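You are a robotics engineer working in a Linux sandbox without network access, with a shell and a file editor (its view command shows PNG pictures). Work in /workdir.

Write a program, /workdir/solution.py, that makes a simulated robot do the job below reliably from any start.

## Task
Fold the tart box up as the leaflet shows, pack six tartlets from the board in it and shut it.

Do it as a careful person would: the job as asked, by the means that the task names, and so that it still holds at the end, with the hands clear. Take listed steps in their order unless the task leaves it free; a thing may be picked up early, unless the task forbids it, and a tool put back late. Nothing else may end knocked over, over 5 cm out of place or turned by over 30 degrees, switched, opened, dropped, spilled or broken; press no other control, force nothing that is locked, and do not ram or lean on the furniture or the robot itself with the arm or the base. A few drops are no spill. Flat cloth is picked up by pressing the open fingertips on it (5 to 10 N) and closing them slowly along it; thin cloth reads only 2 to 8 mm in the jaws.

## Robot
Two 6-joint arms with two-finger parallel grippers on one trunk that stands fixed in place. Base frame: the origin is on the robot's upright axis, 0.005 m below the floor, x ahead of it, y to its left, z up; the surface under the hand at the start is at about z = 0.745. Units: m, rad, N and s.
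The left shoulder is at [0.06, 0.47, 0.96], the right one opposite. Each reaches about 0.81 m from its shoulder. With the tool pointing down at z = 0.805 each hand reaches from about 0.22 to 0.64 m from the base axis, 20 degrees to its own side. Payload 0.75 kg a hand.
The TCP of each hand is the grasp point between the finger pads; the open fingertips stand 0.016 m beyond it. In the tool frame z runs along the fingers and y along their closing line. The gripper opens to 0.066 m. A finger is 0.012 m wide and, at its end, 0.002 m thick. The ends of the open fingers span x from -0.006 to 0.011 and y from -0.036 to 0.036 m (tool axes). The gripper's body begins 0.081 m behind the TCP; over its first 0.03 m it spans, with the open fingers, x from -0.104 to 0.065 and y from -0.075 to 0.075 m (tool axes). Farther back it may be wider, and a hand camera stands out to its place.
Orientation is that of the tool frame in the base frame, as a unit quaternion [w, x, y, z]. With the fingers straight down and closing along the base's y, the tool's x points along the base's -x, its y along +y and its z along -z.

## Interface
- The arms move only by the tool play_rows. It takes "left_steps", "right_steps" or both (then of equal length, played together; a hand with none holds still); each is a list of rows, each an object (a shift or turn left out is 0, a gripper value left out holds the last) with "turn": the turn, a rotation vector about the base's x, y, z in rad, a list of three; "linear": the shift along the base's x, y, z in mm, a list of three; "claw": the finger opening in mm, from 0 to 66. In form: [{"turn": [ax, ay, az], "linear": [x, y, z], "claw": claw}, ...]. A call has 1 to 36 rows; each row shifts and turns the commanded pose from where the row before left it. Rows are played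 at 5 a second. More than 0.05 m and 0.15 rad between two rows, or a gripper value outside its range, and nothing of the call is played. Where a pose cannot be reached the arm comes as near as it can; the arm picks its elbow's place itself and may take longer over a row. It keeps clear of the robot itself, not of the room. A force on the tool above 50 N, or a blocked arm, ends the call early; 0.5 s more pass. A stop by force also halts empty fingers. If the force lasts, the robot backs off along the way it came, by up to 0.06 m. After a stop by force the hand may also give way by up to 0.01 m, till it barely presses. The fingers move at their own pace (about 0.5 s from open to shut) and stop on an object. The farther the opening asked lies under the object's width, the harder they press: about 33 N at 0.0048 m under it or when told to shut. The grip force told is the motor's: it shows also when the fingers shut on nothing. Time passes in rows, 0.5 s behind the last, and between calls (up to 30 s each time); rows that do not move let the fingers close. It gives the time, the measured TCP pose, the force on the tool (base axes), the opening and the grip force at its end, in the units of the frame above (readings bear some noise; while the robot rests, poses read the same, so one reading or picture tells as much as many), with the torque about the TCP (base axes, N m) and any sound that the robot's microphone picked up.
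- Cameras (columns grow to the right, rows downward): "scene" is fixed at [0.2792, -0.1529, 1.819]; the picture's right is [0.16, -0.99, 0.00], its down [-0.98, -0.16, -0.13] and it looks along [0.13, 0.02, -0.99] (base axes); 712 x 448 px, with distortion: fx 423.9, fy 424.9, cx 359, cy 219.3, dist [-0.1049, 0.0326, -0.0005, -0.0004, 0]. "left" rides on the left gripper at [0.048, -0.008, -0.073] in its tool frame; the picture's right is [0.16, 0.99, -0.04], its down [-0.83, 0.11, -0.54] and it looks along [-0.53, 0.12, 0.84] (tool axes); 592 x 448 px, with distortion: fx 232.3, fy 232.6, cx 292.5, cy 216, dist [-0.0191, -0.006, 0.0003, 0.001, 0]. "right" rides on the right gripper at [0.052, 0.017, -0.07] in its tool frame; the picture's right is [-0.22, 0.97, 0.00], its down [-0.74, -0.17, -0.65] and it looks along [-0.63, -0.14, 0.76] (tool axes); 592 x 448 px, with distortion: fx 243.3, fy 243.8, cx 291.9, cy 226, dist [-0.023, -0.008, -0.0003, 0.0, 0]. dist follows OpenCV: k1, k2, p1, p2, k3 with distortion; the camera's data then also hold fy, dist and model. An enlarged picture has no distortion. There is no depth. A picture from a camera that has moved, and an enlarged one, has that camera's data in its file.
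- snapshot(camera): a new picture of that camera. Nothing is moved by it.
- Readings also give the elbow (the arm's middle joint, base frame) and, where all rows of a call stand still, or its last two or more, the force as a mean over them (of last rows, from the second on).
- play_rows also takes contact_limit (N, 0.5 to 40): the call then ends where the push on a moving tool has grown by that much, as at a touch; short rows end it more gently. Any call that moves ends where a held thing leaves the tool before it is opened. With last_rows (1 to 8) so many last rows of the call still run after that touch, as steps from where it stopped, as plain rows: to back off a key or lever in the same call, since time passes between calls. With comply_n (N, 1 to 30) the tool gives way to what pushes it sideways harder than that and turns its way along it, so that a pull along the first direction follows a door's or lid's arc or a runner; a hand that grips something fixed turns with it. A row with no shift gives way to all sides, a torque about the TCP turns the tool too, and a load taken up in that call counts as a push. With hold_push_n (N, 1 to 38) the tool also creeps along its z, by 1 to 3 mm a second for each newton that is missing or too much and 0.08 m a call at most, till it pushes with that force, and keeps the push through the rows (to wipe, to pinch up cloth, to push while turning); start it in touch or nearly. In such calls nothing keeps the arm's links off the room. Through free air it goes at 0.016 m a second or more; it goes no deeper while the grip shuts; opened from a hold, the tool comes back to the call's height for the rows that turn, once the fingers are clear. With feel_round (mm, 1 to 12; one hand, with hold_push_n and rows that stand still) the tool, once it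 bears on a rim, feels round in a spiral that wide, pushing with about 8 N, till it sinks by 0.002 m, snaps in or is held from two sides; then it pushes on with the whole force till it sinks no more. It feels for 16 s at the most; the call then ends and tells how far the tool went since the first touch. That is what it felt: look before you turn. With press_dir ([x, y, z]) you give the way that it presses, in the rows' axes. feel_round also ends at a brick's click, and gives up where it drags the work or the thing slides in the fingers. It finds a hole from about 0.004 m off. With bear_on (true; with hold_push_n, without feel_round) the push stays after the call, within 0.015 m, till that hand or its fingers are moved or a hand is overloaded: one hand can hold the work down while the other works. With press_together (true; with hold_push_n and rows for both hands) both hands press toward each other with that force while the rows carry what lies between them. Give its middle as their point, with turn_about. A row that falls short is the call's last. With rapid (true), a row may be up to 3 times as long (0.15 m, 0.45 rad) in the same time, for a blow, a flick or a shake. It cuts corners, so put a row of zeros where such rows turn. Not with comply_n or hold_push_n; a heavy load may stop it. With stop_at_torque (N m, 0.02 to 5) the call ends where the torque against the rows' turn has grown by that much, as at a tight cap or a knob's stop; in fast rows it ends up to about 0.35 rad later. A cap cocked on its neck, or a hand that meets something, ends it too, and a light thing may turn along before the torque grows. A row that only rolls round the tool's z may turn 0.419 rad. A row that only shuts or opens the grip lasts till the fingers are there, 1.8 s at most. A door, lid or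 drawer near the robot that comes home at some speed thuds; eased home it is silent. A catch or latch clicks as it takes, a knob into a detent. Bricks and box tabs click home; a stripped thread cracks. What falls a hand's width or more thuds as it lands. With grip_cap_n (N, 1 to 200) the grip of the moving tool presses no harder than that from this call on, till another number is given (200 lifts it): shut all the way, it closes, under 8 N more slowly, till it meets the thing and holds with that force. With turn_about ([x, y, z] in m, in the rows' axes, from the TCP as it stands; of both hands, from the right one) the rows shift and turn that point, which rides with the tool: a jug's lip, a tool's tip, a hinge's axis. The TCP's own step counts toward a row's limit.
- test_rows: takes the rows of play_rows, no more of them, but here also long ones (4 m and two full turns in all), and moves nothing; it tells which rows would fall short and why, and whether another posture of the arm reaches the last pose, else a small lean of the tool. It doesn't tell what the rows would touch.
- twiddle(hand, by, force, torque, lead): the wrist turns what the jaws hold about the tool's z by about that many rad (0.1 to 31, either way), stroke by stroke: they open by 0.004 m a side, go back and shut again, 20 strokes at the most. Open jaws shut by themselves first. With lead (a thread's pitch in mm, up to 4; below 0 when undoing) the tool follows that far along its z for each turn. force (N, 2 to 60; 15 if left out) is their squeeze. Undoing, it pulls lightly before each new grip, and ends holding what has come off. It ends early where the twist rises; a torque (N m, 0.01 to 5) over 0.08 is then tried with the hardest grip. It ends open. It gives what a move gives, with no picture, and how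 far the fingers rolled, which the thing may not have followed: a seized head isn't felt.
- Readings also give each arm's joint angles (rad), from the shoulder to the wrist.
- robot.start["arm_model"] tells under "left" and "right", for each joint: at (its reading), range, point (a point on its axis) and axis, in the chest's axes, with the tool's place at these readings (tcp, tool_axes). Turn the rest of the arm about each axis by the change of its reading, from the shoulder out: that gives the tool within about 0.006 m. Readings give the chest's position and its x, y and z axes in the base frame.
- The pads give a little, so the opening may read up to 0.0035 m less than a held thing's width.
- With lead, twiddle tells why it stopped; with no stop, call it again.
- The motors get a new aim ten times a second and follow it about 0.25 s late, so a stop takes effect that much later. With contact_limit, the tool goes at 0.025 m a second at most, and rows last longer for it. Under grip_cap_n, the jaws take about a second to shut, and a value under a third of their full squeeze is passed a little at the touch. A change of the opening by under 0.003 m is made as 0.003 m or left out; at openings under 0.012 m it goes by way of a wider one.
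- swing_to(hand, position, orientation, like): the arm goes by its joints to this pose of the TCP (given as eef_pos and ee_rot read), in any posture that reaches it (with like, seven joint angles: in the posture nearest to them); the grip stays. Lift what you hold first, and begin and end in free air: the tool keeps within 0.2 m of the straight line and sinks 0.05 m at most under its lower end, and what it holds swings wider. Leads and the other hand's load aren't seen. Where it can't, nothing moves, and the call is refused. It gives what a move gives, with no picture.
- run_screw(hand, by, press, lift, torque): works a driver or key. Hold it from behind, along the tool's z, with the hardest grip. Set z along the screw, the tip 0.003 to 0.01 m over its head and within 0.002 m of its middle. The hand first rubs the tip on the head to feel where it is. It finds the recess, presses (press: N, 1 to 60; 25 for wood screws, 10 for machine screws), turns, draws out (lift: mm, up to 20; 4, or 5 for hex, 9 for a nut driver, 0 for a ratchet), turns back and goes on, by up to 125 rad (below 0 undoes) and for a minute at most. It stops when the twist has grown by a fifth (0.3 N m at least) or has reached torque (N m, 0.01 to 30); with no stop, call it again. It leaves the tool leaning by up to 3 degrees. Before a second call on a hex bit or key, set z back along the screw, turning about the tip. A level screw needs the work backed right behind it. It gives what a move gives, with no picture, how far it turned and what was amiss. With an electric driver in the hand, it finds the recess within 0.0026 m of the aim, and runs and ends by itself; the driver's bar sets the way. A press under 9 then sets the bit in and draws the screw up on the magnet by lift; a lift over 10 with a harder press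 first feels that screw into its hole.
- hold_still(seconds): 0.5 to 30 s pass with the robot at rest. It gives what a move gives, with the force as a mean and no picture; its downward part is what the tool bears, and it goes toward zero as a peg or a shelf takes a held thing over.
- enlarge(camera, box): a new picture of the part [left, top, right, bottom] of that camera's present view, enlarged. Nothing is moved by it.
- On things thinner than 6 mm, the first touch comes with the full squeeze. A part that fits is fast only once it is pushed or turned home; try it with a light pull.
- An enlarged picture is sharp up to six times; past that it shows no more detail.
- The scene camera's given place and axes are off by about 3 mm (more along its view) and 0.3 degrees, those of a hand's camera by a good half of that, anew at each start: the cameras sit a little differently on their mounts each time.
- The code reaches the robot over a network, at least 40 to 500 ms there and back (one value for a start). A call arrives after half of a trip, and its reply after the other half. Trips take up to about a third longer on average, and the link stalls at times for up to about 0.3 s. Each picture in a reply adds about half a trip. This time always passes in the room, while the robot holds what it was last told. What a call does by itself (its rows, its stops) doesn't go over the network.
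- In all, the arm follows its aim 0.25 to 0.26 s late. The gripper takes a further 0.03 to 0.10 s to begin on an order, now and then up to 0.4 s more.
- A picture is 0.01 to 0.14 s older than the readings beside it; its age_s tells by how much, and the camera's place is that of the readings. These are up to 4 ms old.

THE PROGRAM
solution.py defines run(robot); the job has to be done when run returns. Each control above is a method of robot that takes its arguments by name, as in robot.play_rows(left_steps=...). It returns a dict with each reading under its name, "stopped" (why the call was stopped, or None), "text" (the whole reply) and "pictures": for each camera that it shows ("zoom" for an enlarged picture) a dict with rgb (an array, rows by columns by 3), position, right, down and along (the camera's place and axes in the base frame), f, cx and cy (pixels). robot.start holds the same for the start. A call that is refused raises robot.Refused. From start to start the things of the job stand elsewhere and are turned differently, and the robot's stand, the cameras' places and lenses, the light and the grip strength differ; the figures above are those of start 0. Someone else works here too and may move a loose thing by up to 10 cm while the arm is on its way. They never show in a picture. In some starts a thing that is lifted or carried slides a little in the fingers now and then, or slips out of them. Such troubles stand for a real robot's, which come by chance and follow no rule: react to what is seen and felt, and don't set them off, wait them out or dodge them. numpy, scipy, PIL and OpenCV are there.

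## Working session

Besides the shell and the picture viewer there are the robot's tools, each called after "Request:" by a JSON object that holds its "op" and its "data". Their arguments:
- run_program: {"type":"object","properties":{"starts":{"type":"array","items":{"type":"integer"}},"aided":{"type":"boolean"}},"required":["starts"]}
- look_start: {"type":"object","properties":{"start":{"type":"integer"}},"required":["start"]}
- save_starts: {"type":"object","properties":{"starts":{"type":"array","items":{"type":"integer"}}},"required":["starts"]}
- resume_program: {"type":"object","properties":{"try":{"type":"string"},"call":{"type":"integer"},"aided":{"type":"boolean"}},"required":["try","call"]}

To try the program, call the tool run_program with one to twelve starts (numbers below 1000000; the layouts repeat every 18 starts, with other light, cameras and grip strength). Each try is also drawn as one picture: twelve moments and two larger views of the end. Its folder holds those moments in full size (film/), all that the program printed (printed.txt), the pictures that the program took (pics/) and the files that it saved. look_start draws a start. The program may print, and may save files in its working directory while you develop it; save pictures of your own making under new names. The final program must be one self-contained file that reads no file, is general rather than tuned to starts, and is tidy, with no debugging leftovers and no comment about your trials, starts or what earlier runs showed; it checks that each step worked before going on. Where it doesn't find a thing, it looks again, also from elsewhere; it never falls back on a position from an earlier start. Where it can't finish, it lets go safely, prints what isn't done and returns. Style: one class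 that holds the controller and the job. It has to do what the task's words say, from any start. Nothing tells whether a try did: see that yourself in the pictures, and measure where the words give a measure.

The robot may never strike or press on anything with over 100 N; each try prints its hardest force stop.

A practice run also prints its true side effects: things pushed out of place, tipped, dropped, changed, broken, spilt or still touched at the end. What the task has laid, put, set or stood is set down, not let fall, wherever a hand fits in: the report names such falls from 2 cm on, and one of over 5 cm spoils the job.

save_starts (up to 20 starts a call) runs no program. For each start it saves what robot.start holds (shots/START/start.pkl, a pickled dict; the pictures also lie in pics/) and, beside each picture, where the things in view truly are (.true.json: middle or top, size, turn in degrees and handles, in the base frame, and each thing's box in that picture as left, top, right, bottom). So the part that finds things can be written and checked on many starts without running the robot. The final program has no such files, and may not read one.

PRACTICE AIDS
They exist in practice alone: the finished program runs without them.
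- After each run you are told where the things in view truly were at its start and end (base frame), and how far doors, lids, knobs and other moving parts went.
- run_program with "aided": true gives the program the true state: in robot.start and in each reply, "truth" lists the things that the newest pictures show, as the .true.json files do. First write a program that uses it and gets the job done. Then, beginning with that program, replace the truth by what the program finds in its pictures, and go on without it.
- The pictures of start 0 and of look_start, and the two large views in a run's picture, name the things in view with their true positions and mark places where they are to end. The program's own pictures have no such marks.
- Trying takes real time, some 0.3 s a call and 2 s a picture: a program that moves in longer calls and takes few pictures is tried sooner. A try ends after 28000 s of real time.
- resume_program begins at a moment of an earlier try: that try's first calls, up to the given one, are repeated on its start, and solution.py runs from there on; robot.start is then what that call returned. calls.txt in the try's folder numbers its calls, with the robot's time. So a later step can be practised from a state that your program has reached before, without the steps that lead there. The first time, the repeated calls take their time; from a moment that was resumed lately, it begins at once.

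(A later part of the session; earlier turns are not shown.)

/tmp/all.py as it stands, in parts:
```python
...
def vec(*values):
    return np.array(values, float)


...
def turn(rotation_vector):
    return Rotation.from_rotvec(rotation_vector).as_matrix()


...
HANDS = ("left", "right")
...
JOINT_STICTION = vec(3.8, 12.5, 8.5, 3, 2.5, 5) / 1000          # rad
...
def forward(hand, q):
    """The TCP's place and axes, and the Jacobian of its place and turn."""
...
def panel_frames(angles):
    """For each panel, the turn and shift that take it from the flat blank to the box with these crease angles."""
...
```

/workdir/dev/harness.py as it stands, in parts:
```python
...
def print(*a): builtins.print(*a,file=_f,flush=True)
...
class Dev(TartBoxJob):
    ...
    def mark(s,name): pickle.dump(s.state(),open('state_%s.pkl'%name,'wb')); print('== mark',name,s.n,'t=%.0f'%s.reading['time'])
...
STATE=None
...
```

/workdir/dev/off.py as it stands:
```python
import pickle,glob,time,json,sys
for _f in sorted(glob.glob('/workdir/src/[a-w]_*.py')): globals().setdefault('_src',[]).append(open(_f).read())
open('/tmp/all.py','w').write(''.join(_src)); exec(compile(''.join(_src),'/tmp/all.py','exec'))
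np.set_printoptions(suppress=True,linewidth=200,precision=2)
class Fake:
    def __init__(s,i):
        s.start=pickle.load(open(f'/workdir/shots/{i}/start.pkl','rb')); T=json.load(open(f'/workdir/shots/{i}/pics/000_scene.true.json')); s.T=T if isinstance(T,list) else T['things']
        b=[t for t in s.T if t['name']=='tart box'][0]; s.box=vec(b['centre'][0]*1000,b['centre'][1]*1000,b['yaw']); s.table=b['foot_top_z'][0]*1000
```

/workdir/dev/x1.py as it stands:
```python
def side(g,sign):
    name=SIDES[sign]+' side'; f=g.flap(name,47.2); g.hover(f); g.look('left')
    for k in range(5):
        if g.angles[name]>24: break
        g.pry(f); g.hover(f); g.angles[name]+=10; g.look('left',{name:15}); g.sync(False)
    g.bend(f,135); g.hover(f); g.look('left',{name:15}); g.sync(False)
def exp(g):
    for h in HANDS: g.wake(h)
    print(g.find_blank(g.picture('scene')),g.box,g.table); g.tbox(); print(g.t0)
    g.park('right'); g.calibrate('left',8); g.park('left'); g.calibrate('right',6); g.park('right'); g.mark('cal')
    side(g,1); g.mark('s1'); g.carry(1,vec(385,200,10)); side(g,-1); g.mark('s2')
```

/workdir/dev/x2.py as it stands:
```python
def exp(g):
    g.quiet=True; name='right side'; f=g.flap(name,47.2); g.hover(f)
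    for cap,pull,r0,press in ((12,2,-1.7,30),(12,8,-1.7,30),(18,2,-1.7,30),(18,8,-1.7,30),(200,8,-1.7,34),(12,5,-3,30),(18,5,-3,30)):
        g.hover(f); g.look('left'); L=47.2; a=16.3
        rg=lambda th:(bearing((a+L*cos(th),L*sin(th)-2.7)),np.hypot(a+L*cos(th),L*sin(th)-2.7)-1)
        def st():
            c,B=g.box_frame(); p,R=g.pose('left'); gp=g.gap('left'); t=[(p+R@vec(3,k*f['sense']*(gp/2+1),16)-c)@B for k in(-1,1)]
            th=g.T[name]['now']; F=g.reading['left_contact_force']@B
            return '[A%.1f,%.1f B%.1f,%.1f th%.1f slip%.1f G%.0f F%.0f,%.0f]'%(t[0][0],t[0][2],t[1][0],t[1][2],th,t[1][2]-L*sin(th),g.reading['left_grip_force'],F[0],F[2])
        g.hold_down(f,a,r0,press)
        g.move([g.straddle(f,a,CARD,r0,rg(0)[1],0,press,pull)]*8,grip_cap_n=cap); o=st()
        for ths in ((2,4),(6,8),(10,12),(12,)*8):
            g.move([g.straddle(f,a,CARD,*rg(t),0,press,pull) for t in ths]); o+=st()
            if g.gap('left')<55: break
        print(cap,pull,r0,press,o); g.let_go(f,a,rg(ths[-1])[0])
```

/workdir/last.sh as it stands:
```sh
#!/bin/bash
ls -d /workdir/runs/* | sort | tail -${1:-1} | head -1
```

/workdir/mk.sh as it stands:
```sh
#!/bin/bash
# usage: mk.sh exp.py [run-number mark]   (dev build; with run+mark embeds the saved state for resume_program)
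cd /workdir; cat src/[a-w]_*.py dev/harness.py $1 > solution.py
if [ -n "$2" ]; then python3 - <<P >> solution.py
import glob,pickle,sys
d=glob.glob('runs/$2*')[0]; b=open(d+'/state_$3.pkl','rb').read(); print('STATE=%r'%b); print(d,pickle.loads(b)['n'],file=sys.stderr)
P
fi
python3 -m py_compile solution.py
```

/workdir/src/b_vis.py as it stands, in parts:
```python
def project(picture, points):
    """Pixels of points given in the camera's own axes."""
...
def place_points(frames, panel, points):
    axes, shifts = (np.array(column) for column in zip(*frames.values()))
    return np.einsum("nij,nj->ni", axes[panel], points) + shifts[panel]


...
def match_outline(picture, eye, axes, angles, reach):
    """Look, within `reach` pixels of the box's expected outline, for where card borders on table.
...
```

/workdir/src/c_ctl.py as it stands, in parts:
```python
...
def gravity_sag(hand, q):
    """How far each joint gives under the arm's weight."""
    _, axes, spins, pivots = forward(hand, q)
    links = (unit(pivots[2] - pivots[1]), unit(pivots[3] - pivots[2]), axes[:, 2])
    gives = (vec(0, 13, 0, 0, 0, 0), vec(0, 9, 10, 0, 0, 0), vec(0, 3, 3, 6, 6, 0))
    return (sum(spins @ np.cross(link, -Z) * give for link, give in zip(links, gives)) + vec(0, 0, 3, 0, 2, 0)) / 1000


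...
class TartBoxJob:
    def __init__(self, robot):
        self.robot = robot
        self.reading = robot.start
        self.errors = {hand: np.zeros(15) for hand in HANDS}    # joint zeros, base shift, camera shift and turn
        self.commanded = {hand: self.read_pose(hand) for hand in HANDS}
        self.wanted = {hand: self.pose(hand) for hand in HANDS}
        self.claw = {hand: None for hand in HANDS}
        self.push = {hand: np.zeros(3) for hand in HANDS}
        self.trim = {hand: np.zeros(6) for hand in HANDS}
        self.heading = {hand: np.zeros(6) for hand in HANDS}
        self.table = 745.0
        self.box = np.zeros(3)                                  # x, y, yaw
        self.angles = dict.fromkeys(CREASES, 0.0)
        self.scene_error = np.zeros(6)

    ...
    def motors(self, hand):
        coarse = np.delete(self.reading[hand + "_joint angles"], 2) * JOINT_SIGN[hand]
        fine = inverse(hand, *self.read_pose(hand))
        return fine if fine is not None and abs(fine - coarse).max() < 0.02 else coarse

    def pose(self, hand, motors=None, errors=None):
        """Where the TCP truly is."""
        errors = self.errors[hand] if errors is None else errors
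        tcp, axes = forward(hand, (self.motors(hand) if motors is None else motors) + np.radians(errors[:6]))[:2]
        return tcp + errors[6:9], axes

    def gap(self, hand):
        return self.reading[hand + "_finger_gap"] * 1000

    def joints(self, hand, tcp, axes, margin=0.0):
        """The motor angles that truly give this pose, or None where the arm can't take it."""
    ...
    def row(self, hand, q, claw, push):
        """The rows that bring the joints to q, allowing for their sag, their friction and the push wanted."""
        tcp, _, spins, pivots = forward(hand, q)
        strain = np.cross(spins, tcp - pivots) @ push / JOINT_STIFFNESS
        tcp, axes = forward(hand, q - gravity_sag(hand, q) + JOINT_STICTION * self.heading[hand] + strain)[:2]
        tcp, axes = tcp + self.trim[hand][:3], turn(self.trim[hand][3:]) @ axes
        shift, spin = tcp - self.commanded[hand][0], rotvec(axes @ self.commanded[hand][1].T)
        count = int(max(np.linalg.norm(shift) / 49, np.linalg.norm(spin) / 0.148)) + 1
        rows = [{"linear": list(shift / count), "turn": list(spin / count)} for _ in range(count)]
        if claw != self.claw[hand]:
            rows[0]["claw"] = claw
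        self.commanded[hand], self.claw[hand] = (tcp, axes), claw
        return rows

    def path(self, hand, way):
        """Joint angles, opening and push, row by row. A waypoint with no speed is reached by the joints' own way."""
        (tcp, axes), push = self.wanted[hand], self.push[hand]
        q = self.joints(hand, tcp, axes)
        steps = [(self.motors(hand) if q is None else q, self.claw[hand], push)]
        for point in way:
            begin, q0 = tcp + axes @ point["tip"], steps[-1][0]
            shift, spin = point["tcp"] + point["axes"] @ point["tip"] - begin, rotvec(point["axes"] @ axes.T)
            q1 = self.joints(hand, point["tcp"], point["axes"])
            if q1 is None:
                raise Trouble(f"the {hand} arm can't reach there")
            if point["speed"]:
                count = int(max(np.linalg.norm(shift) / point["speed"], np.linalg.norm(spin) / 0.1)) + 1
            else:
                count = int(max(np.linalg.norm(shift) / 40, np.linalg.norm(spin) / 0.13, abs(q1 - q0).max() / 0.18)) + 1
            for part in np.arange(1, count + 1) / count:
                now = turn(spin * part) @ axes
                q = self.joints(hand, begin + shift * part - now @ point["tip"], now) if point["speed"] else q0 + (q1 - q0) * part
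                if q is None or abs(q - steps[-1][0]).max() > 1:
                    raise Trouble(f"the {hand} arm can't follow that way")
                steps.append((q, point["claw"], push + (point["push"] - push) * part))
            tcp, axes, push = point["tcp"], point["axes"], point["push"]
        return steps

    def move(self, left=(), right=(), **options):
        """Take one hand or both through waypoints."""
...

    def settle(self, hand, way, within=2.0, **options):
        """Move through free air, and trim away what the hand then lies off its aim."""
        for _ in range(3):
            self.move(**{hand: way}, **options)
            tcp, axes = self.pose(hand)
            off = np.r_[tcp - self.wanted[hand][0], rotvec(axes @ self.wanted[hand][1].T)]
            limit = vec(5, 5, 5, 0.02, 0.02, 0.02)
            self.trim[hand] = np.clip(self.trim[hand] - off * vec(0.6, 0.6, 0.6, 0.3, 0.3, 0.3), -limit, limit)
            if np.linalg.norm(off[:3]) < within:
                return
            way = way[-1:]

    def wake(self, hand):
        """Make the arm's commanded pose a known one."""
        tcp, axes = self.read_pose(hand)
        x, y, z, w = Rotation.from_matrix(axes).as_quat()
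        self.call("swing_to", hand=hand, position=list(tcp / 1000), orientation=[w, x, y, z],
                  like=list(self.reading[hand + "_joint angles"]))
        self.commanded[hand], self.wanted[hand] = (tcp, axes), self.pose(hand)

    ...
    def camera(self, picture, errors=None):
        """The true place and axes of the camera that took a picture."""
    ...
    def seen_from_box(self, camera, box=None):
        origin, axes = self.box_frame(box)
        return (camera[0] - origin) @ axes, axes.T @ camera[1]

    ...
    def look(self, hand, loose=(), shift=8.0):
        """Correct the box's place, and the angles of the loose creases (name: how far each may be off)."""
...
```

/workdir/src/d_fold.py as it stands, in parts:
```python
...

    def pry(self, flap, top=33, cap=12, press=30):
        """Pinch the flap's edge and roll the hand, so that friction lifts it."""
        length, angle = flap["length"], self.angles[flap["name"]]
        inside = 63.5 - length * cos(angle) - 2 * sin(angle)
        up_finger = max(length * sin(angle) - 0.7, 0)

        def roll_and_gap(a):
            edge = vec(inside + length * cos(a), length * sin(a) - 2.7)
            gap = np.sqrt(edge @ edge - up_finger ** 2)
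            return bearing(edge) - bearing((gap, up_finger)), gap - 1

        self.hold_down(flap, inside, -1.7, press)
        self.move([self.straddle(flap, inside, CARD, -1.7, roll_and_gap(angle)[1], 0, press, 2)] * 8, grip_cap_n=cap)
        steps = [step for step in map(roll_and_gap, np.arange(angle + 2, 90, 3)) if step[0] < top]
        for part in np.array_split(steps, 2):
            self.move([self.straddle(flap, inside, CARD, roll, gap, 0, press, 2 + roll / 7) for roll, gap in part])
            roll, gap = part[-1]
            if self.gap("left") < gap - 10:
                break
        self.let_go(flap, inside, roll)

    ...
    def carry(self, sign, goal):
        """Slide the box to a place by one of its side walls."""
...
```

Request:
{"op": "resume_program", "data": {"try": "025_start12", "call": 37, "aided": true}}

```text
start 12: the program ran to its end; ended at 235 s after 73 calls; force stops 0; side effects: none; picture: runs/026_start12/film.png
truly, at the start (base frame, m): tart box middle [0.401, 0.203, 0.748], turned 17.0 degrees; tartlet middle [0.444, -0.282, 0.769], turned -179.0 degrees; tart box inside top [0.4, 0.205, 0.75], turned 17.0 degrees; tartlet middle [0.501, -0.198, 0.769], turned -59.0 degrees; tartlet middle [0.411, -0.204, 0.769], turned -67.0 degrees; tartlet middle [0.58, -0.148, 0.769], turned 57.0 degrees; tartlet middle [0.498, -0.091, 0.769], turned -15.0 degrees; tartlet middle [0.424, -0.144, 0.769], turned 8.0 degrees; tart box left front ear middle [0.319, 0.06, 0.748], turned to -0.0 degrees (shut 90.0, open 0.0); board middle [0.479, -0.18, 0.753], turned -45.0 degrees; tart box left side middle [0.286, 0.168, 0.748], turned to 0.0 degrees (shut 90.0, open 0.0); tart box front wall middle [0.433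, 0.098, 0.748], turned to -0.0 degrees (shut 90.0, open 0.0); tart box wall top middle [0.441, 0.072, 0.748], turned to -0.0 degrees (shut 90.0, open 0.0); tart box inner wall middle [0.449, 0.047, 0.748], turned to 0.0 degrees (shut 90.0, open 0.0); tart box left back ear middle [0.254, 0.272, 0.748], turned to 0.0 degrees (shut 90.0, open 0.0); tart box right front ear middle [0.549, 0.131, 0.748], turned to -0.0 degrees (shut 90.0, open 0.0)
truly, at the end (base frame, m): tart box middle [0.378, 0.197, 0.748], turned 19.0 degrees; tartlet middle [0.444, -0.282, 0.769], turned -179.0 degrees; tart box inside top [0.378, 0.198, 0.75], turned 19.0 degrees; tartlet middle [0.501, -0.198, 0.769], turned -59.0 degrees; tartlet middle [0.411, -0.204, 0.769], turned -67.0 degrees; tartlet middle [0.58, -0.148, 0.769], turned 57.0 degrees; tartlet middle [0.498, -0.091, 0.769], turned -15.0 degrees; tartlet middle [0.424, -0.144, 0.769], turned 8.0 degrees; tart box right side middle [0.492, 0.235, 0.748], turned to 0.1 degrees (shut 90.0, open 0.0); tart box right front ear middle [0.528, 0.128, 0.749], turned to 1.0 degrees (shut 90.0, open 0.0); tart box right back ear middle [0.457, 0.339, 0.748], turned to 0.8 degrees (shut 90.0, open 0.0); tart box front wall middle [0.413, 0.092, 0.748], turned to 0.3 degrees (shut 90.0, open 0.0); tart box back wall middle [0.343, 0.301, 0.748], turned to 0.0 degrees (shut 90.0, open 0.0); tart box wall top middle [0.422, 0.067, 0.748], turned to -0.0 degrees (shut 90.0, open 0.0); tart box inner wall middle [0.43, 0.042, 0.748], turned to -0.0 degrees (shut 90.0, open 0.0); tart box right lid wing middle [0.413, 0.439, 0.748], turned to 0.0 degrees (shut 90.0, open 0.0)
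truly, parts that move: tart box left front ear turns from 90 (shut) to 0 (open) degrees: -0 at the start, -0 to -0 on the way, -0 at the end; tart box left side turns from 90 (shut) to 0 (open) degrees: 0 at the start, 0 to 0 on the way, 0 at the end; tart box front wall turns from 90 (shut) to 0 (open) degrees: -0 at the start, -0 to 0.5 on the way, 0.3 at the end; tart box wall top turns from 90 (shut) to 0 (open) degrees: -0 at the start, -0 to -0 on the way, -0 at the end; tart box inner wall turns from 90 (shut) to 0 (open) degrees: 0 at the start, 0 to 0 on the way, -0 at the end; tart box left back ear turns from 90 (shut) to 0 (open) degrees: 0 at the start, 0 to 0 on the way, 0 at the end; tart box right front ear turns from 90 (shut) to 0 (open) degrees: -0 at the start, -0 to 1 on the way, 1 at the end; tart box back wall turns from 90 (shut) to 0 (open) degrees: -0 at the start, -0 to -0 on the way, 0 at the end
```

```bash
cd /workdir && grep -v look $(./last.sh)/out.txt; tail -2 $(./last.sh)/calls.txt | cut -c1-150
```

```text
12 2 -1.7 30 [A78.4,1.8 B144.6,-0.9 th0.2 slip-1.1 G10 F3,27][A78.2,1.7 B144.5,1.2 th2.7 slip-1.0 G10 F6,26][A78.3,1.7 B144.2,5.2 th7.6 slip-1.1 G10 F5,24][A78.1,1.8 B143.5,8.7 th11.8 slip-1.0 G10 F5,23][A78.0,1.8 B143.4,8.7 th11.8 slip-1.0 G10 F5,22]
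12 8 -1.7 30 [A80.5,1.7 B143.9,-0.1 th0.4 slip-0.4 G10 F14,27][A80.2,1.8 B143.6,2.1 th3.0 slip-0.4 G9 F14,27][A80.2,1.8 B143.5,5.4 th7.0 slip-0.4 G10 F11,27][A79.9,1.7 B142.6,8.6 th11.0 slip-0.4 G9 F12,26][A79.8,1.7 B142.5,8.6 th10.9 slip-0.3 G10 F11,26]
18 2 -1.7 30 [A80.7,1.8 B144.1,-0.1 th0.4 slip-0.4 G15 F9,24][A80.5,1.8 B143.6,2.7 th3.8 slip-0.4 G17 F10,25][A80.4,1.7 B143.4,5.5 th7.2 slip-0.4 G15 F10,24][A80.6,1.7 B142.9,9.0 th11.3 slip-0.3 G16 F8,25][A80.6,1.7 B143.0,9.0 th11.3 slip-0.3 G16 F8,25]
18 8 -1.7 30 [A77.9,1.8 B143.8,-0.6 th0.0 slip-0.6 G16 F13,29][A77.5,1.7 B143.5,1.8 th3.1 slip-0.8 G16 F14,25][A77.4,1.7 B143.0,5.6 th7.5 slip-0.6 G16 F16,23][A77.6,1.6 B142.6,8.8 th11.6 slip-0.7 G15 F14,23][A77.4,1.6 B142.4,8.9 th11.7 slip-0.7 G16 F10,24]
200 8 -1.7 34 [A78.9,1.6 B143.6,-0.9 th0.3 slip-1.1 G33 F13,30][A104.2,1.4 B106.2,1.4 th-0.0 slip1.4 G23 F8,31]
12 5 -3 30 [A80.0,1.9 B144.1,-1.2 th0.1 slip-1.3 G10 F13,23][A80.1,1.9 B143.9,2.5 th4.4 slip-1.1 G10 F11,21][A79.7,1.9 B143.4,5.4 th8.2 slip-1.3 G10 F10,22][A79.9,1.9 B142.9,9.1 th12.4 slip-1.0 G10 F8,23][A79.9,1.8 B142.8,9.0 th12.4 slip-1.1 G10 F8,23]
18 5 -3 30 [A81.9,1.7 B144.0,-1.4 th0.1 slip-1.5 G15 F10,28][A81.6,1.9 B143.8,2.3 th4.5 slip-1.4 G16 F13,22][A81.9,1.7 B143.6,5.2 th8.2 slip-1.5 G15 F11,23][A81.7,1.7 B142.8,8.8 th12.6 slip-1.5 G16 F9,22][A81.6,1.7 B142.7,8.8 th12.6 slip-1.5 G16 F9,23]
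== mark end 110 t=234
109 232.0 s play_rows
110 234.5 s play_rows
```

```bash
cd /workdir && python3 - <<'E'
s=open('dev/x2.py').read()
s=s.replace("for cap,pull,r0,press in ((12,2,-1.7,30),(12,8,-1.7,30),(18,2,-1.7,30),(18,8,-1.7,30),(200,8,-1.7,34),(12,5,-3,30),(18,5,-3,30)):",
"for cap,pull,r0,press,seq in ((12,2,-1.7,30,[(2,5,8,11)]),(12,2,-1.7,30,[(5,11)]),(9,2,-1.7,30,[(2,5,8,11)]),(7,2,-1.7,30,[(2,4),(6,8),(10,11)]),(9,-3,-1.7,30,[(2,4),(6,8),(10,11)]),(12,2,-1.7,30,[(2,5,8,11)]+[(t,) for t in (12,13,14,15,17,19,22,25,28,32,36,40,45,50)])):").replace("((2,4),(6,8),(10,12),(12,)*8)","seq").replace("*8,grip","*12,grip").replace("<55","<50")
open('dev/x2.py','w').write(s)
E
./mk.sh dev/x2.py 025 cal
```

```text
runs/025_start12 37
```

Request:
{"op": "resume_program", "data": {"try": "025_start12", "call": 37, "aided": true}}

```text
start 12: the program ran to its end; ended at 205 s after 59 calls; force stops 0; side effects: none; picture: runs/027_start12/film.png
truly, at the start (base frame, m): tart box middle [0.401, 0.203, 0.748], turned 17.0 degrees; tartlet middle [0.444, -0.282, 0.769], turned -179.0 degrees; tart box inside top [0.4, 0.205, 0.75], turned 17.0 degrees; tartlet middle [0.501, -0.198, 0.769], turned -59.0 degrees; tartlet middle [0.411, -0.204, 0.769], turned -67.0 degrees; tartlet middle [0.58, -0.148, 0.769], turned 57.0 degrees; tartlet middle [0.498, -0.091, 0.769], turned -15.0 degrees; tartlet middle [0.424, -0.144, 0.769], turned 8.0 degrees; tart box left front ear middle [0.319, 0.06, 0.748], turned to -0.0 degrees (shut 90.0, open 0.0); board middle [0.479, -0.18, 0.753], turned -45.0 degrees; tart box left side middle [0.286, 0.168, 0.748], turned to 0.0 degrees (shut 90.0, open 0.0); tart box front wall middle [0.433, 0.098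, 0.748], turned to -0.0 degrees (shut 90.0, open 0.0); tart box wall top middle [0.441, 0.072, 0.748], turned to -0.0 degrees (shut 90.0, open 0.0); tart box inner wall middle [0.449, 0.047, 0.748], turned to 0.0 degrees (shut 90.0, open 0.0); tart box left back ear middle [0.254, 0.272, 0.748], turned to 0.0 degrees (shut 90.0, open 0.0); tart box right front ear middle [0.549, 0.131, 0.748], turned to -0.0 degrees (shut 90.0, open 0.0)
truly, at the end (base frame, m): tart box middle [0.398, 0.203, 0.748], turned 18.0 degrees; tartlet middle [0.444, -0.282, 0.769], turned -179.0 degrees; tart box inside top [0.398, 0.204, 0.75], turned 18.0 degrees; tartlet middle [0.501, -0.198, 0.769], turned -59.0 degrees; tartlet middle [0.411, -0.204, 0.769], turned -67.0 degrees; tartlet middle [0.58, -0.148, 0.769], turned 57.0 degrees; tartlet middle [0.498, -0.091, 0.769], turned -15.0 degrees; tartlet middle [0.424, -0.144, 0.769], turned 8.0 degrees; tart box right side middle [0.513, 0.24, 0.748], turned to 0.0 degrees (shut 90.0, open 0.0); tart box right front ear middle [0.547, 0.132, 0.748], turned to 0.0 degrees (shut 90.0, open 0.0); tart box right back ear middle [0.479, 0.344, 0.748], turned to 0.0 degrees (shut 90.0, open 0.0); tart box front wall middle [0.432, 0.098, 0.748], turned to 0.0 degrees (shut 90.0, open 0.0); tart box back wall middle [0.365, 0.308, 0.748], turned to 0.0 degrees (shut 90.0, open 0.0); tart box wall top middle [0.44, 0.072, 0.748], turned to -0.0 degrees (shut 90.0, open 0.0); tart box inner wall middle [0.448, 0.047, 0.748], turned to -0.0 degrees (shut 90.0, open 0.0); tart box right lid wing middle [0.436, 0.444, 0.748], turned to 0.0 degrees (shut 90.0, open 0.0)
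truly, parts that move: tart box left front ear turns from 90 (shut) to 0 (open) degrees: -0 at the start, -0 to -0 on the way, -0 at the end; tart box left side turns from 90 (shut) to 0 (open) degrees: 0 at the start, 0 to 0 on the way, 0 at the end; tart box front wall turns from 90 (shut) to 0 (open) degrees: -0 at the start, -0 to -0 on the way, 0 at the end; tart box wall top turns from 90 (shut) to 0 (open) degrees: -0 at the start, -0 to -0 on the way, -0 at the end; tart box inner wall turns from 90 (shut) to 0 (open) degrees: 0 at the start, 0 to 0 on the way, -0 at the end; tart box left back ear turns from 90 (shut) to 0 (open) degrees: 0 at the start, 0 to 0 on the way, 0 at the end; tart box right front ear turns from 90 (shut) to 0 (open) degrees: -0 at the start, -0 to -0 on the way, 0 at the end; tart box lid flap turns from 90 (shut) to 0 (open) degrees: 0 at the start, 0 to 0 on the way, 0 at the end
```

```bash
cd /workdir && grep -v look $(./last.sh)/out.txt
```

```text
12 2 -1.7 30 [A77.8,1.7 B144.4,-0.9 th0.3 slip-1.2 G10 F1,24][A77.9,1.9 B143.6,7.8 th10.8 slip-1.0 G10 F4,26]
12 2 -1.7 30 [A80.1,1.9 B143.8,0.0 th0.3 slip-0.2 G10 F8,22][A80.2,1.7 B143.3,8.0 th10.3 slip-0.4 G10 F8,25]
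9 2 -1.7 30 [A79.0,1.7 B144.4,-0.4 th0.3 slip-0.6 G10 F9,24][A78.9,1.8 B143.6,7.9 th10.3 slip-0.6 G7 F10,22]
7 2 -1.7 30 [A78.0,1.7 B144.3,-0.1 th0.5 slip-0.5 G5 F11,25][A77.9,1.7 B143.9,2.1 th3.2 slip-0.6 G4 F11,23][A78.1,1.8 B143.7,5.8 th7.6 slip-0.4 G7 F9,25][A77.7,1.8 B143.0,8.2 th10.5 slip-0.4 G6 F9,25]
9 -3 -1.7 30 [A77.8,1.6 B144.8,-1.3 th0.0 slip-1.3 G7 F0,26][A78.1,1.7 B144.7,1.5 th3.2 slip-1.2 G6 F1,26][A78.0,1.6 B144.5,4.7 th7.0 slip-1.0 G5 F2,25][A78.2,1.7 B133.1,6.1 th0.1 slip6.0 G2 F-3,26]
12 2 -1.7 30 [A79.2,1.8 B143.8,-0.3 th0.6 slip-0.8 G10 F8,19][A79.1,1.8 B143.2,7.9 th10.5 slip-0.7 G10 F10,21][A79.3,1.8 B143.0,9.0 th11.7 slip-0.6 G10 F6,21][A79.3,1.8 B142.9,9.8 th12.6 slip-0.5 G10 F7,22][A79.3,1.9 B132.3,9.0 th0.0 slip9.0 G0 F2,23][A79.7,1.6 B118.8,6.7 th0.0 slip6.7 G0 F0,26]
== mark end 96 t=205
```

```bash
cd /workdir && python3 - <<'E'
import re
s=open('dev/x2.py').read()
s=re.sub(r"for cap,pull,r0,press,seq in .*","for cap,pull,r0,press,seq in [(c,p,-2.2,30,[(2,5,8,10)]+[(t,) for t in (11,12,12.5,13,13.5,14,15,17,19,22,25,28,32,36,40,45,50)]) for c,p in ((7,2),(9,4),(18,6))]:",s)
s=s.replace("if g.gap('left')<50","if g.T[name]['now']<ths[-1]-8").replace("'[A%.1f,%.1f B%.1f,%.1f th%.1f slip%.1f G%.0f F%.0f,%.0f]'%(t[0][0],t[0][2],t[1][0],t[1][2],th,","'[A%.1f B%.1f th%.1f s%.1f G%.0f F%.0f,%.0f]'%(t[0][0],t[1][0],th,")
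open('dev/x2.py','w').write(s)
E
./mk.sh dev/x2.py 025 cal
```

```text
runs/025_start12 37
```

Request:
{"op": "resume_program", "data": {"try": "025_start12", "call": 37, "aided": true}}

```text
start 12: the program ran to its end; ended at 169 s after 52 calls; force stops 0; side effects: none; picture: runs/028_start12/film.png
truly, at the start (base frame, m): tart box middle [0.401, 0.203, 0.748], turned 17.0 degrees; tartlet middle [0.444, -0.282, 0.769], turned -179.0 degrees; tart box inside top [0.4, 0.205, 0.75], turned 17.0 degrees; tartlet middle [0.501, -0.198, 0.769], turned -59.0 degrees; tartlet middle [0.411, -0.204, 0.769], turned -67.0 degrees; tartlet middle [0.58, -0.148, 0.769], turned 57.0 degrees; tartlet middle [0.498, -0.091, 0.769], turned -15.0 degrees; tartlet middle [0.424, -0.144, 0.769], turned 8.0 degrees; tart box left front ear middle [0.319, 0.06, 0.748], turned to -0.0 degrees (shut 90.0, open 0.0); board middle [0.479, -0.18, 0.753], turned -45.0 degrees; tart box left side middle [0.286, 0.168, 0.748], turned to 0.0 degrees (shut 90.0, open 0.0); tart box front wall middle [0.433, 0.098, 0.748], turned to -0.0 degrees (shut 90.0, open 0.0); tart box wall top middle [0.441, 0.072, 0.748], turned to -0.0 degrees (shut 90.0, open 0.0); tart box inner wall middle [0.449, 0.047, 0.748], turned to 0.0 degrees (shut 90.0, open 0.0); tart box left back ear middle [0.254, 0.272, 0.748], turned to 0.0 degrees (shut 90.0, open 0.0); tart box right front ear middle [0.549, 0.131, 0.748], turned to -0.0 degrees (shut 90.0, open 0.0)
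truly, at the end (base frame, m): tart box middle [0.398, 0.203, 0.748], turned 17.0 degrees; tartlet middle [0.444, -0.282, 0.769], turned -179.0 degrees; tart box inside top [0.397, 0.204, 0.75], turned 17.0 degrees; tartlet middle [0.501, -0.198, 0.769], turned -59.0 degrees; tartlet middle [0.411, -0.204, 0.769], turned -67.0 degrees; tartlet middle [0.58, -0.148, 0.769], turned 57.0 degrees; tartlet middle [0.498, -0.091, 0.769], turned -15.0 degrees; tartlet middle [0.424, -0.144, 0.769], turned 8.0 degrees; tart box right side middle [0.512, 0.238, 0.752], turned to 10.3 degrees (shut 90.0, open 0.0); tart box right front ear middle [0.546, 0.131, 0.752], turned to 0.0 degrees (shut 90.0, open 0.0); tart box right back ear middle [0.479, 0.343, 0.752], turned to 0.0 degrees (shut 90.0, open 0.0); tart box front wall middle [0.431, 0.097, 0.748], turned to 0.0 degrees (shut 90.0, open 0.0); tart box back wall middle [0.365, 0.308, 0.748], turned to 0.0 degrees (shut 90.0, open 0.0); tart box wall top middle [0.439, 0.072, 0.748], turned to -0.0 degrees (shut 90.0, open 0.0); tart box inner wall middle [0.447, 0.046, 0.748], turned to -0.0 degrees (shut 90.0, open 0.0); tart box right lid wing middle [0.438, 0.444, 0.748], turned to 0.0 degrees (shut 90.0, open 0.0)
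truly, parts that move: tart box left front ear turns from 90 (shut) to 0 (open) degrees: -0 at the start, -0 to -0 on the way, -0 at the end; tart box left side turns from 90 (shut) to 0 (open) degrees: 0 at the start, 0 to 0 on the way, 0 at the end; tart box front wall turns from 90 (shut) to 0 (open) degrees: -0 at the start, -0 to -0 on the way, 0 at the end; tart box wall top turns from 90 (shut) to 0 (open) degrees: -0 at the start, -0 to -0 on the way, -0 at the end; tart box inner wall turns from 90 (shut) to 0 (open) degrees: 0 at the start, 0 to 0 on the way, -0 at the end; tart box left back ear turns from 90 (shut) to 0 (open) degrees: 0 at the start, 0 to 0 on the way, 0 at the end; tart box right front ear turns from 90 (shut) to 0 (open) degrees: -0 at the start, -0 to -0 on the way, 0 at the end; tart box lid flap turns from 90 (shut) to 0 (open) degrees: 0 at the start, 0 to 0 on the way, 0 at the end
```

```bash
cd /workdir && grep -v look $(./last.sh)/out.txt
```

```text
7 2 -2.2 30 [A78.5 B144.7 th0.0 s-1.5 G5 F5,28][A78.3 B143.7 th10.0 s-0.9 G12 F3,25][A78.4 B143.9 th10.3 s-0.8 G7 F5,24][A78.4 B143.7 th11.2 s-0.6 G7 F7,24][A78.4 B143.7 th11.5 s-0.6 G7 F6,25][A78.3 B143.6 th11.7 s-0.3 G6 F7,23][A78.4 B129.4 th0.0 s7.5 G0 F-1,25]
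9 4 -2.2 30 [A79.4 B144.3 th0.5 s-1.3 G9 F11,27][A79.1 B143.6 th10.2 s-1.4 G7 F10,28][A79.3 B143.4 th10.9 s-1.4 G7 F8,28][A79.3 B143.4 th12.0 s-1.3 G7 F10,27][A79.3 B143.3 th12.6 s-1.2 G7 F10,26][A79.2 B143.1 th13.3 s-1.3 G7 F10,28][A79.2 B143.0 th13.9 s-1.2 G7 F10,27][A79.2 B143.0 th14.0 s-1.2 G6 F7,27][A79.3 B142.7 th15.3 s-1.0 G6 F9,26][A79.1 B142.2 th16.3 s-0.3 G7 F10,26][A79.4 B123.8 th0.9 s9.5 G0 F2,30]
18 6 -2.2 30 [A78.2 B143.5 th1.2 s-1.9 G16 F12,26][A77.9 B142.7 th11.2 s-1.7 G16 F12,25][A77.9 B142.6 th12.1 s-1.6 G16 F13,25][A77.9 B142.5 th13.1 s-2.0 G16 F10,25][A78.1 B142.4 th13.4 s-1.9 G16 F12,25][A78.1 B142.3 th13.6 s-1.7 G17 F10,26][A77.9 B142.1 th14.4 s-1.7 G16 F11,25][A78.0 B142.2 th14.4 s-1.6 G16 F10,27][A78.0 B142.0 th15.6 s-1.6 G16 F9,28][A77.8 B141.2 th18.1 s-1.5 G16 F9,25][A78.0 B140.8 th19.7 s-1.6 G16 F10,27][A78.3 B140.3 th23.0 s-1.7 G16 F8,27][A78.1 B139.0 th26.3 s-1.3 G16 F8,27][A78.1 B137.9 th29.4 s-1.3 G16 F9,27][A79.8 B114.3 th10.3 s6.5 G0 F2,23]
== mark end 89 t=169
```

```bash
cd /workdir
python3 - <<'E'
s=open('src/d_fold.py').read()
s=s.replace("top=33, cap=12, press=30","top=33, cap=20, press=30").replace("-1.7","-2.3").replace("0, press, 2)] * 8","0, press, 6)] * 7").replace("0, press, 2 + roll / 7)","0, press + 4, 8)")
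open('src/d_fold.py','w').write(s)
s=open('dev/x1.py').read()
s=s.replace("    for h in HANDS: g.wake(h)\n    print(g.find","    if not STATE: start(g)\n    XX\ndef start(g):\n    for h in HANDS: g.wake(h)\n    print(g.find")
l="side(g,1); g.mark('s1'); g.carry(1,vec(385,200,10)); side(g,-1); g.mark('s2')"
s=s.replace("    "+l+"\n","").replace("XX",l)
open('dev/x1.py','w').write(s)
E
sed -i "s/^QUIET=.*/QUIET={'calibrate','park','hover','hold_down'}/" dev/harness.py; ./mk.sh dev/x1.py 025 cal
```

```text
runs/025_start12 37
```

Request:
{"op": "resume_program", "data": {"try": "025_start12", "call": 37, "aided": true}}

```text
start 12: the program ran to its end; ended at 289 s after 86 calls; force stops 0; side effects: none; picture: runs/029_start12/film.png
truly, at the start (base frame, m): tart box middle [0.401, 0.203, 0.748], turned 17.0 degrees; tartlet middle [0.444, -0.282, 0.769], turned -179.0 degrees; tart box inside top [0.4, 0.205, 0.75], turned 17.0 degrees; tartlet middle [0.501, -0.198, 0.769], turned -59.0 degrees; tartlet middle [0.411, -0.204, 0.769], turned -67.0 degrees; tartlet middle [0.58, -0.148, 0.769], turned 57.0 degrees; tartlet middle [0.498, -0.091, 0.769], turned -15.0 degrees; tartlet middle [0.424, -0.144, 0.769], turned 8.0 degrees; tart box left front ear middle [0.319, 0.06, 0.748], turned to -0.0 degrees (shut 90.0, open 0.0); board middle [0.479, -0.18, 0.753], turned -45.0 degrees; tart box left side middle [0.286, 0.168, 0.748], turned to 0.0 degrees (shut 90.0, open 0.0); tart box front wall middle [0.433, 0.098, 0.748], turned to -0.0 degrees (shut 90.0, open 0.0); tart box wall top middle [0.441, 0.072, 0.748], turned to -0.0 degrees (shut 90.0, open 0.0); tart box inner wall middle [0.449, 0.047, 0.748], turned to 0.0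 degrees (shut 90.0, open 0.0); tart box left back ear middle [0.254, 0.272, 0.748], turned to 0.0 degrees (shut 90.0, open 0.0); tart box right front ear middle [0.549, 0.131, 0.748], turned to -0.0 degrees (shut 90.0, open 0.0)
truly, at the end (base frame, m): tart box middle [0.404, 0.206, 0.748], turned 10.0 degrees; tartlet middle [0.444, -0.282, 0.769], turned -179.0 degrees; tart box inside top [0.403, 0.208, 0.75], turned 10.0 degrees; tartlet middle [0.501, -0.198, 0.769], turned -59.0 degrees; tartlet middle [0.411, -0.204, 0.769], turned -67.0 degrees; tartlet middle [0.58, -0.148, 0.769], turned 57.0 degrees; tartlet middle [0.498, -0.091, 0.769], turned -15.0 degrees; tartlet middle [0.424, -0.144, 0.769], turned 8.0 degrees; tart box left side middle [0.3, 0.188, 0.77], turned to 69.2 degrees (shut 90.0, open 0.0); tart box left front ear middle [0.32, 0.077, 0.77], turned to -0.7 degrees (shut 90.0, open 0.0); tart box left back ear middle [0.281, 0.296, 0.77], turned to -0.6 degrees (shut 90.0, open 0.0); tart box front wall middle [0.423, 0.098, 0.748], turned to 0.1 degrees (shut 90.0, open 0.0); tart box back wall middle [0.385, 0.315, 0.748], turned to 0.0 degrees (shut 90.0, open 0.0); tart box wall top middle [0.428, 0.071, 0.748], turned to -0.1 degrees (shut 90.0, open 0.0); tart box inner wall middle [0.432, 0.045, 0.748], turned to -0.1 degrees (shut 90.0, open 0.0); tart box left lid wing middle [0.257, 0.402, 0.748], turned to 0.1 degrees (shut 90.0, open 0.0)
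truly, parts that move: tart box left front ear turns from 90 (shut) to 0 (open) degrees: -0 at the start, -0.7 to 0.1 on the way, -0.7 at the end; tart box left side turns from 90 (shut) to 0 (open) degrees: 0 at the start, 0 to 134.5 on the way, 69.2 at the end; tart box front wall turns from 90 (shut) to 0 (open) degrees: -0 at the start, -0 to 0.4 on the way, 0.1 at the end; tart box wall top turns from 90 (shut) to 0 (open) degrees: -0 at the start, -0.1 to -0 on the way, -0.1 at the end; tart box inner wall turns from 90 (shut) to 0 (open) degrees: 0 at the start, -0.1 to 0 on the way, -0.1 at the end; tart box left back ear turns from 90 (shut) to 0 (open) degrees: 0 at the start, -0.6 to 0.2 on the way, -0.6 at the end; tart box right front ear turns from 90 (shut) to 0 (open) degrees: -0 at the start, -0.1 to -0 on the way, -0.1 at the end; tart box lid flap turns from 90 (shut) to 0 (open) degrees: 0 at the start, 0 to 0 on the way, 0 at the end
```

```bash
cd /workdir && cat $(./last.sh)/out.txt
```

```text
39 look moved (-0.3 -0.0 -0.3)  sd (0.2 0.6 0.1) 105 0 box=(0 0 0)
42 pry: L(78.2 0.3 1.8)(143.8 0.6 -1.1) F(11 -6 21) g63.7/19 box=(-1 0 0)
43 pry: L(78.3 0.3 1.8)(140.4 0.7 17.6) F(13 -7 30) g62.1/16 rs=23
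44 pry: L(81.5 0.7 2.2)(91.9 0.4 8.0) F(1 0 23) g9.9/0 box=(-2 1 0) rs=11
45 let_go: L(81.7 -3.1 59.0)(149.3 -3.0 59.2) F(0 -1 -4) g65.6/0 
47 look moved (-1.4 -0.3 0.1) rs~5 sd (0.2 0.6 0.1 3.5) 104 0 box=(-0 1 0)
51 pry: L(77.8 0.7 2.1)(139.0 0.7 -0.7) F(11 -8 22) g59.2/18 box=(-4 2 1)
52 pry: L(77.4 0.8 1.5)(134.5 0.7 16.3) F(13 -9 28) g57.0/19 rs=34
53 pry: L(84.4 2.5 2.3)(123.1 2.5 25.1) F(13 -8 25) g42.9/18 box=(-13 3 1) rs=43
54 let_go: L(84.7 -2.3 60.3)(152.6 -2.3 60.3) F(1 -1 -3) g65.9/0 rs=17
56 look moved (-14.2 2.0 0.3) rs~12 sd (0.5 0.6 0.3 2.5) 52 0 box=(1 1 1)
59 pry: L(76.8 0.3 1.6)(141.7 0.2 -1.3) F(11 -6 25) g63.0/19 
60 pry: L(79.4 0.8 1.8)(134.4 0.7 15.8) F(12 -8 22) g54.7/9 box=(-2 2 1) rs=41
61 pry: L(83.9 3.9 4.4)(117.6 4.0 25.6) F(11 -6 25) g37.8/18 box=(-14 4 1) rs=56
62 let_go: L(80.7 -0.1 58.6)(148.6 0.1 58.8) F(-0 0 -3) g65.9/0 box=(-15 5 1) rs=25
64 look moved (-16.1 3.5 0.3) rs~23 sd (0.6 0.6 0.3 2.2) 45 0 box=(2 1 1)
67 bend: L(84.3 3.7 2.1)(92.1 3.6 8.8) F(7 -3 31) g8.3/0 box=(-10 3 1) rs=118
68 let_go: L(81.9 1.4 58.2)(149.5 1.6 58.3) F(0 -0 -4) g65.6/0 rs=63
70 look moved (-11.3 2.7 0.3) rs~63 sd (0.9 0.7 0.3 0.7) 53 1 box=(2 -0 0)
== mark s1 70 t=165
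71 carry: L(109.3 0.7 19.0) F(1 -0 2) g39.7/0 
72 carry: L(105.8 1.9 15.9) F(3 -2 1) g39.7/0 
73 carry: L(104.4 2.2 16.2) F(-1 0 -1) g39.7/0 
74 carry: L(103.9 1.8 16.5) F(-2 4 0) g1.9/33 box=(-0 1 0) rs=62
75 carry: L(135.6 -16.1 23.9) F(-8 8 2) g1.9/33 box=(32 -5 -8)tilt2 rs=61
76 carry: L(135.7 0.3 76.0) F(-11 6 1) g30.1/0 box=(6 -4 0) rs=62
78 look moved (6.3 -4.7 0.5)  sd (0.2 0.4 0.1) 159 1 box=(-0 1 -0)
82 pry: L(-80.3 1.3 2.2)(-143.6 1.7 -0.4) F(-10 2 32) g61.4/19 rs=61
83 pry: L(-80.3 1.0 2.4)(-140.5 1.4 17.7) F(-10 6 34) g60.2/18 ls=22
84 pry: L(-86.8 2.2 2.7)(-107.8 2.1 15.1) F(-1 -3 19) g22.4/0 box=(1 0 -0) ls=14
85 let_go: L(-79.9 -1.5 62.4)(-147.5 -1.1 62.1) F(0 1 -4) g65.6/0 
87 look moved (1.1 0.4 -0.2) ls~20 sd (0.3 0.5 0.1 0.9) 154 0 box=(-0 -0 0)
90 pry: L(-81.3 0.2 2.3)(-140.9 0.8 -0.1) F(-8 3 31) g57.6/18 ls=16
91 pry: L(-90.2 0.9 2.4)(-135.8 1.1 15.1) F(-11 1 31) g45.4/14 box=(2 1 0) ls=37
92 let_go: L(-79.4 -2.6 61.6)(-147.0 -2.6 61.1) F(1 0 -4) g65.6/0 ls=16
94 look moved (1.9 -0.2 -0.0) ls~21 sd (0.3 0.5 0.1 0.9) 153 0 box=(-0 1 0)
97 pry: L(-79.6 1.1 2.2)(-140.1 1.4 -0.2) F(-8 7 32) g58.6/19 
98 pry: L(-81.6 1.1 2.3)(-135.9 1.5 16.5) F(-10 5 33) g54.1/13 box=(1 1 0) ls=38
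99 pry: L(-92.4 1.4 2.9)(-128.6 1.9 26.7) F(-13 5 33) g41.3/20 box=(3 0 0) ls=53
100 let_go: L(-77.8 -3.3 61.2)(-145.7 -3.5 60.6) F(0 2 -4) g65.9/0 box=(4 0 0) ls=23
102 look moved (3.0 -0.1 -0.1) ls~28 sd (0.3 0.5 0.1 0.7) 154 0 box=(1 0 0)
105 pry: L(-77.5 -0.3 2.1)(-137.0 0.4 -0.5) F(-8 4 32) g57.6/18 
106 pry: L(-90.0 1.1 2.6)(-129.0 1.3 14.3) F(-11 2 28) g38.7/13 box=(6 1 0) ls=44
107 let_go: L(-76.6 -2.6 63.5)(-144.2 -2.6 63.0) F(-0 -0 -4) g65.6/0 ls=24
109 look moved (5.7 1.0 0.1) ls~29 sd (0.3 0.5 0.1 0.7) 151 0 box=(0 0 0)
113 pry: L(-78.3 1.3 1.7)(-136.8 1.7 -0.6) F(-9 6 34) g56.6/18 
114 pry: L(-84.5 1.5 2.5)(-124.3 1.5 13.8) F(-7 0 27) g39.4/6 box=(1 -0 0) ls=62
115 let_go: L(-77.3 0.6 61.3)(-145.2 0.7 60.9) F(-1 0 -3) g65.9/0 ls=35
117 look moved (1.4 -0.1 -0.2) ls~39 sd (0.3 0.5 0.1 0.6) 157 0 box=(-0 0 0)
120 bend: L(-74.7 1.8 2.8)(-86.5 1.6 12.7) F(-5 3 30) g13.4/2 box=(1 -0 0) ls=134
121 let_go: L(-76.4 -1.0 62.3)(-144.3 -1.4 61.9) F(1 -0 -4) g65.9/0 lfe=-1 ls=69 lbe=-1
123 look moved (-0.8 0.0 -0.1) ls~74 sd (0.2 0.5 0.1 0.8) 201 39 box=(2 -0 0)
== mark s2 123 t=289
== mark end 123 t=289
```

```bash
cd /workdir && python3 - <<'E'
s=open('src/c_ctl.py').read()
s=s.replace("        self.trim = {hand: np.zeros(6) for hand in HANDS}\n","        self.lead = {hand: np.outer((1, -1), JOINT_STICTION) for hand in HANDS}    # of the command, going up and down\n")
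s=s.replace("""        tcp, axes = forward(hand, q - gravity_sag(hand, q) + JOINT_STICTION * self.heading[hand] + strain)[:2]
        tcp, axes = tcp + self.trim[hand][:3], turn(self.trim[hand][3:]) @ axes
""","""        lead = (self.lead[hand] * (1 + np.outer((1, -1), self.heading[hand]))).mean(0)
        tcp, axes = forward(hand, q - gravity_sag(hand, q) + lead + strain)[:2]
""")
a=s.index("    def settle("); b=s.index("    def wake(")
s=s[:a]+'''    def settle(self, hand, way, within=1.5, **options):
        """Move through free air, then nudge the joints that friction has left off their aim."""
        for _ in range(4):
            self.move(**{hand: way}, **options)
            off = self.joints(hand, *self.wanted[hand]) - self.motors(hand)
            heading, usual = self.heading[hand], np.outer((1, -1), JOINT_STICTION)
            learnt = np.array([heading == 1, heading == -1]) * off * np.where(off * heading > 0, 0.7, 0.4)
            self.lead[hand] = np.clip(self.lead[hand] + learnt, usual - 0.012, usual + 0.012)
            if np.linalg.norm(self.pose(hand)[0] - self.wanted[hand][0]) < within:
                return
            self.heading[hand], way = np.where(abs(off) > 0.001, np.sign(off), 0), way[-1:]

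'''+s[b:]
s=s.replace("""            for part in np.arange(1, count + 1) / count:
""","""            eased = point is way[-1] and np.linalg.norm(shift) > 8 * count
            for part in np.r_[1:count, [count - 0.4, count - 0.1] if eased else [], count] / count:
""")
open('src/c_ctl.py','w').write(s)
E
cat > dev/ov.py <<'E'
# overlay: python3 dev/ov.py run n1 n2 ...   (model after the look, on the picture of call n)
exec(open('/workdir/dev/off.py').read())
def job(e):
    j=TartBoxJob.__new__(TartBoxJob); j.__dict__.update(pickle.loads(pickle.dumps(e['state']))); p=dict(e['pic']); p['smooth']=cv2.GaussianBlur(p['rgb'].astype(np.float32),(0,0),.7); return j,p
def draw(j,p,k=2):
    o=cv2.resize(p['rgb'],None,fx=k,fy=k,interpolation=cv2.INTER_CUBIC); eye,ax=j.seen_from_box(j.camera(p)); m=match_outline(p,eye,ax,j.angles,5)
    if m:
        P=project(p,(place_points(panel_frames(j.angles),m['panel'],m['flat'])-eye)@ax)
        for u,v in zip(P,m['pixel']): cv2.circle(o,tuple(np.round((v+.5)*k-.5).astype(int).tolist()),1,(0,0,255),-1); cv2.circle(o,tuple(np.round((u+.5)*k-.5).astype(int).tolist()),1,(255,0,0),-1)
    return o
def logs(run): return {e['n']:e for e in pickle.load(open(glob.glob(f'/workdir/runs/{run}*/log.pkl')[0],'rb'))}
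E
cat > /tmp/t.py <<'E'
exec(open('/workdir/dev/ov.py').read())
L=logs('029'); ims=[]
for n,nm in((56,'right side'),(123,'left side')):
    j,p=job(L[n]); j.picture=lambda h:p; print(j.look('left',{nm:15}),j.angles[nm]); ims.append(draw(j,p)[:600])
cv2.imwrite('/tmp/m.png',np.vstack(ims)[...,::-1])
E
rm -f /tmp/m.png; python3 /tmp/t.py
```

```text
(array([0.52, 0.59, 0.26, 2.51]), array([ 0,  1,  0,  7,  0,  0,  0,  4, 18,  0,  0,  0,  7, 15,  0,  0,  0]), array([0, 0, 0, 0, 0, 0, 0, 0, 0, 0, 0, 0, 0, 0, 0, 0, 0])) 11.540527220195612
(array([0.19, 0.5 , 0.11, 0.77]), array([30, 10,  0, 36,  2,  0,  0, 47, 17,  4,  6,  0, 40,  4,  4,  1,  0]), array([12,  0,  0,  6,  4,  0,  0, 13,  2,  2,  0,  0,  0,  0,  0,  0,  0])) 74.46227198175187
```

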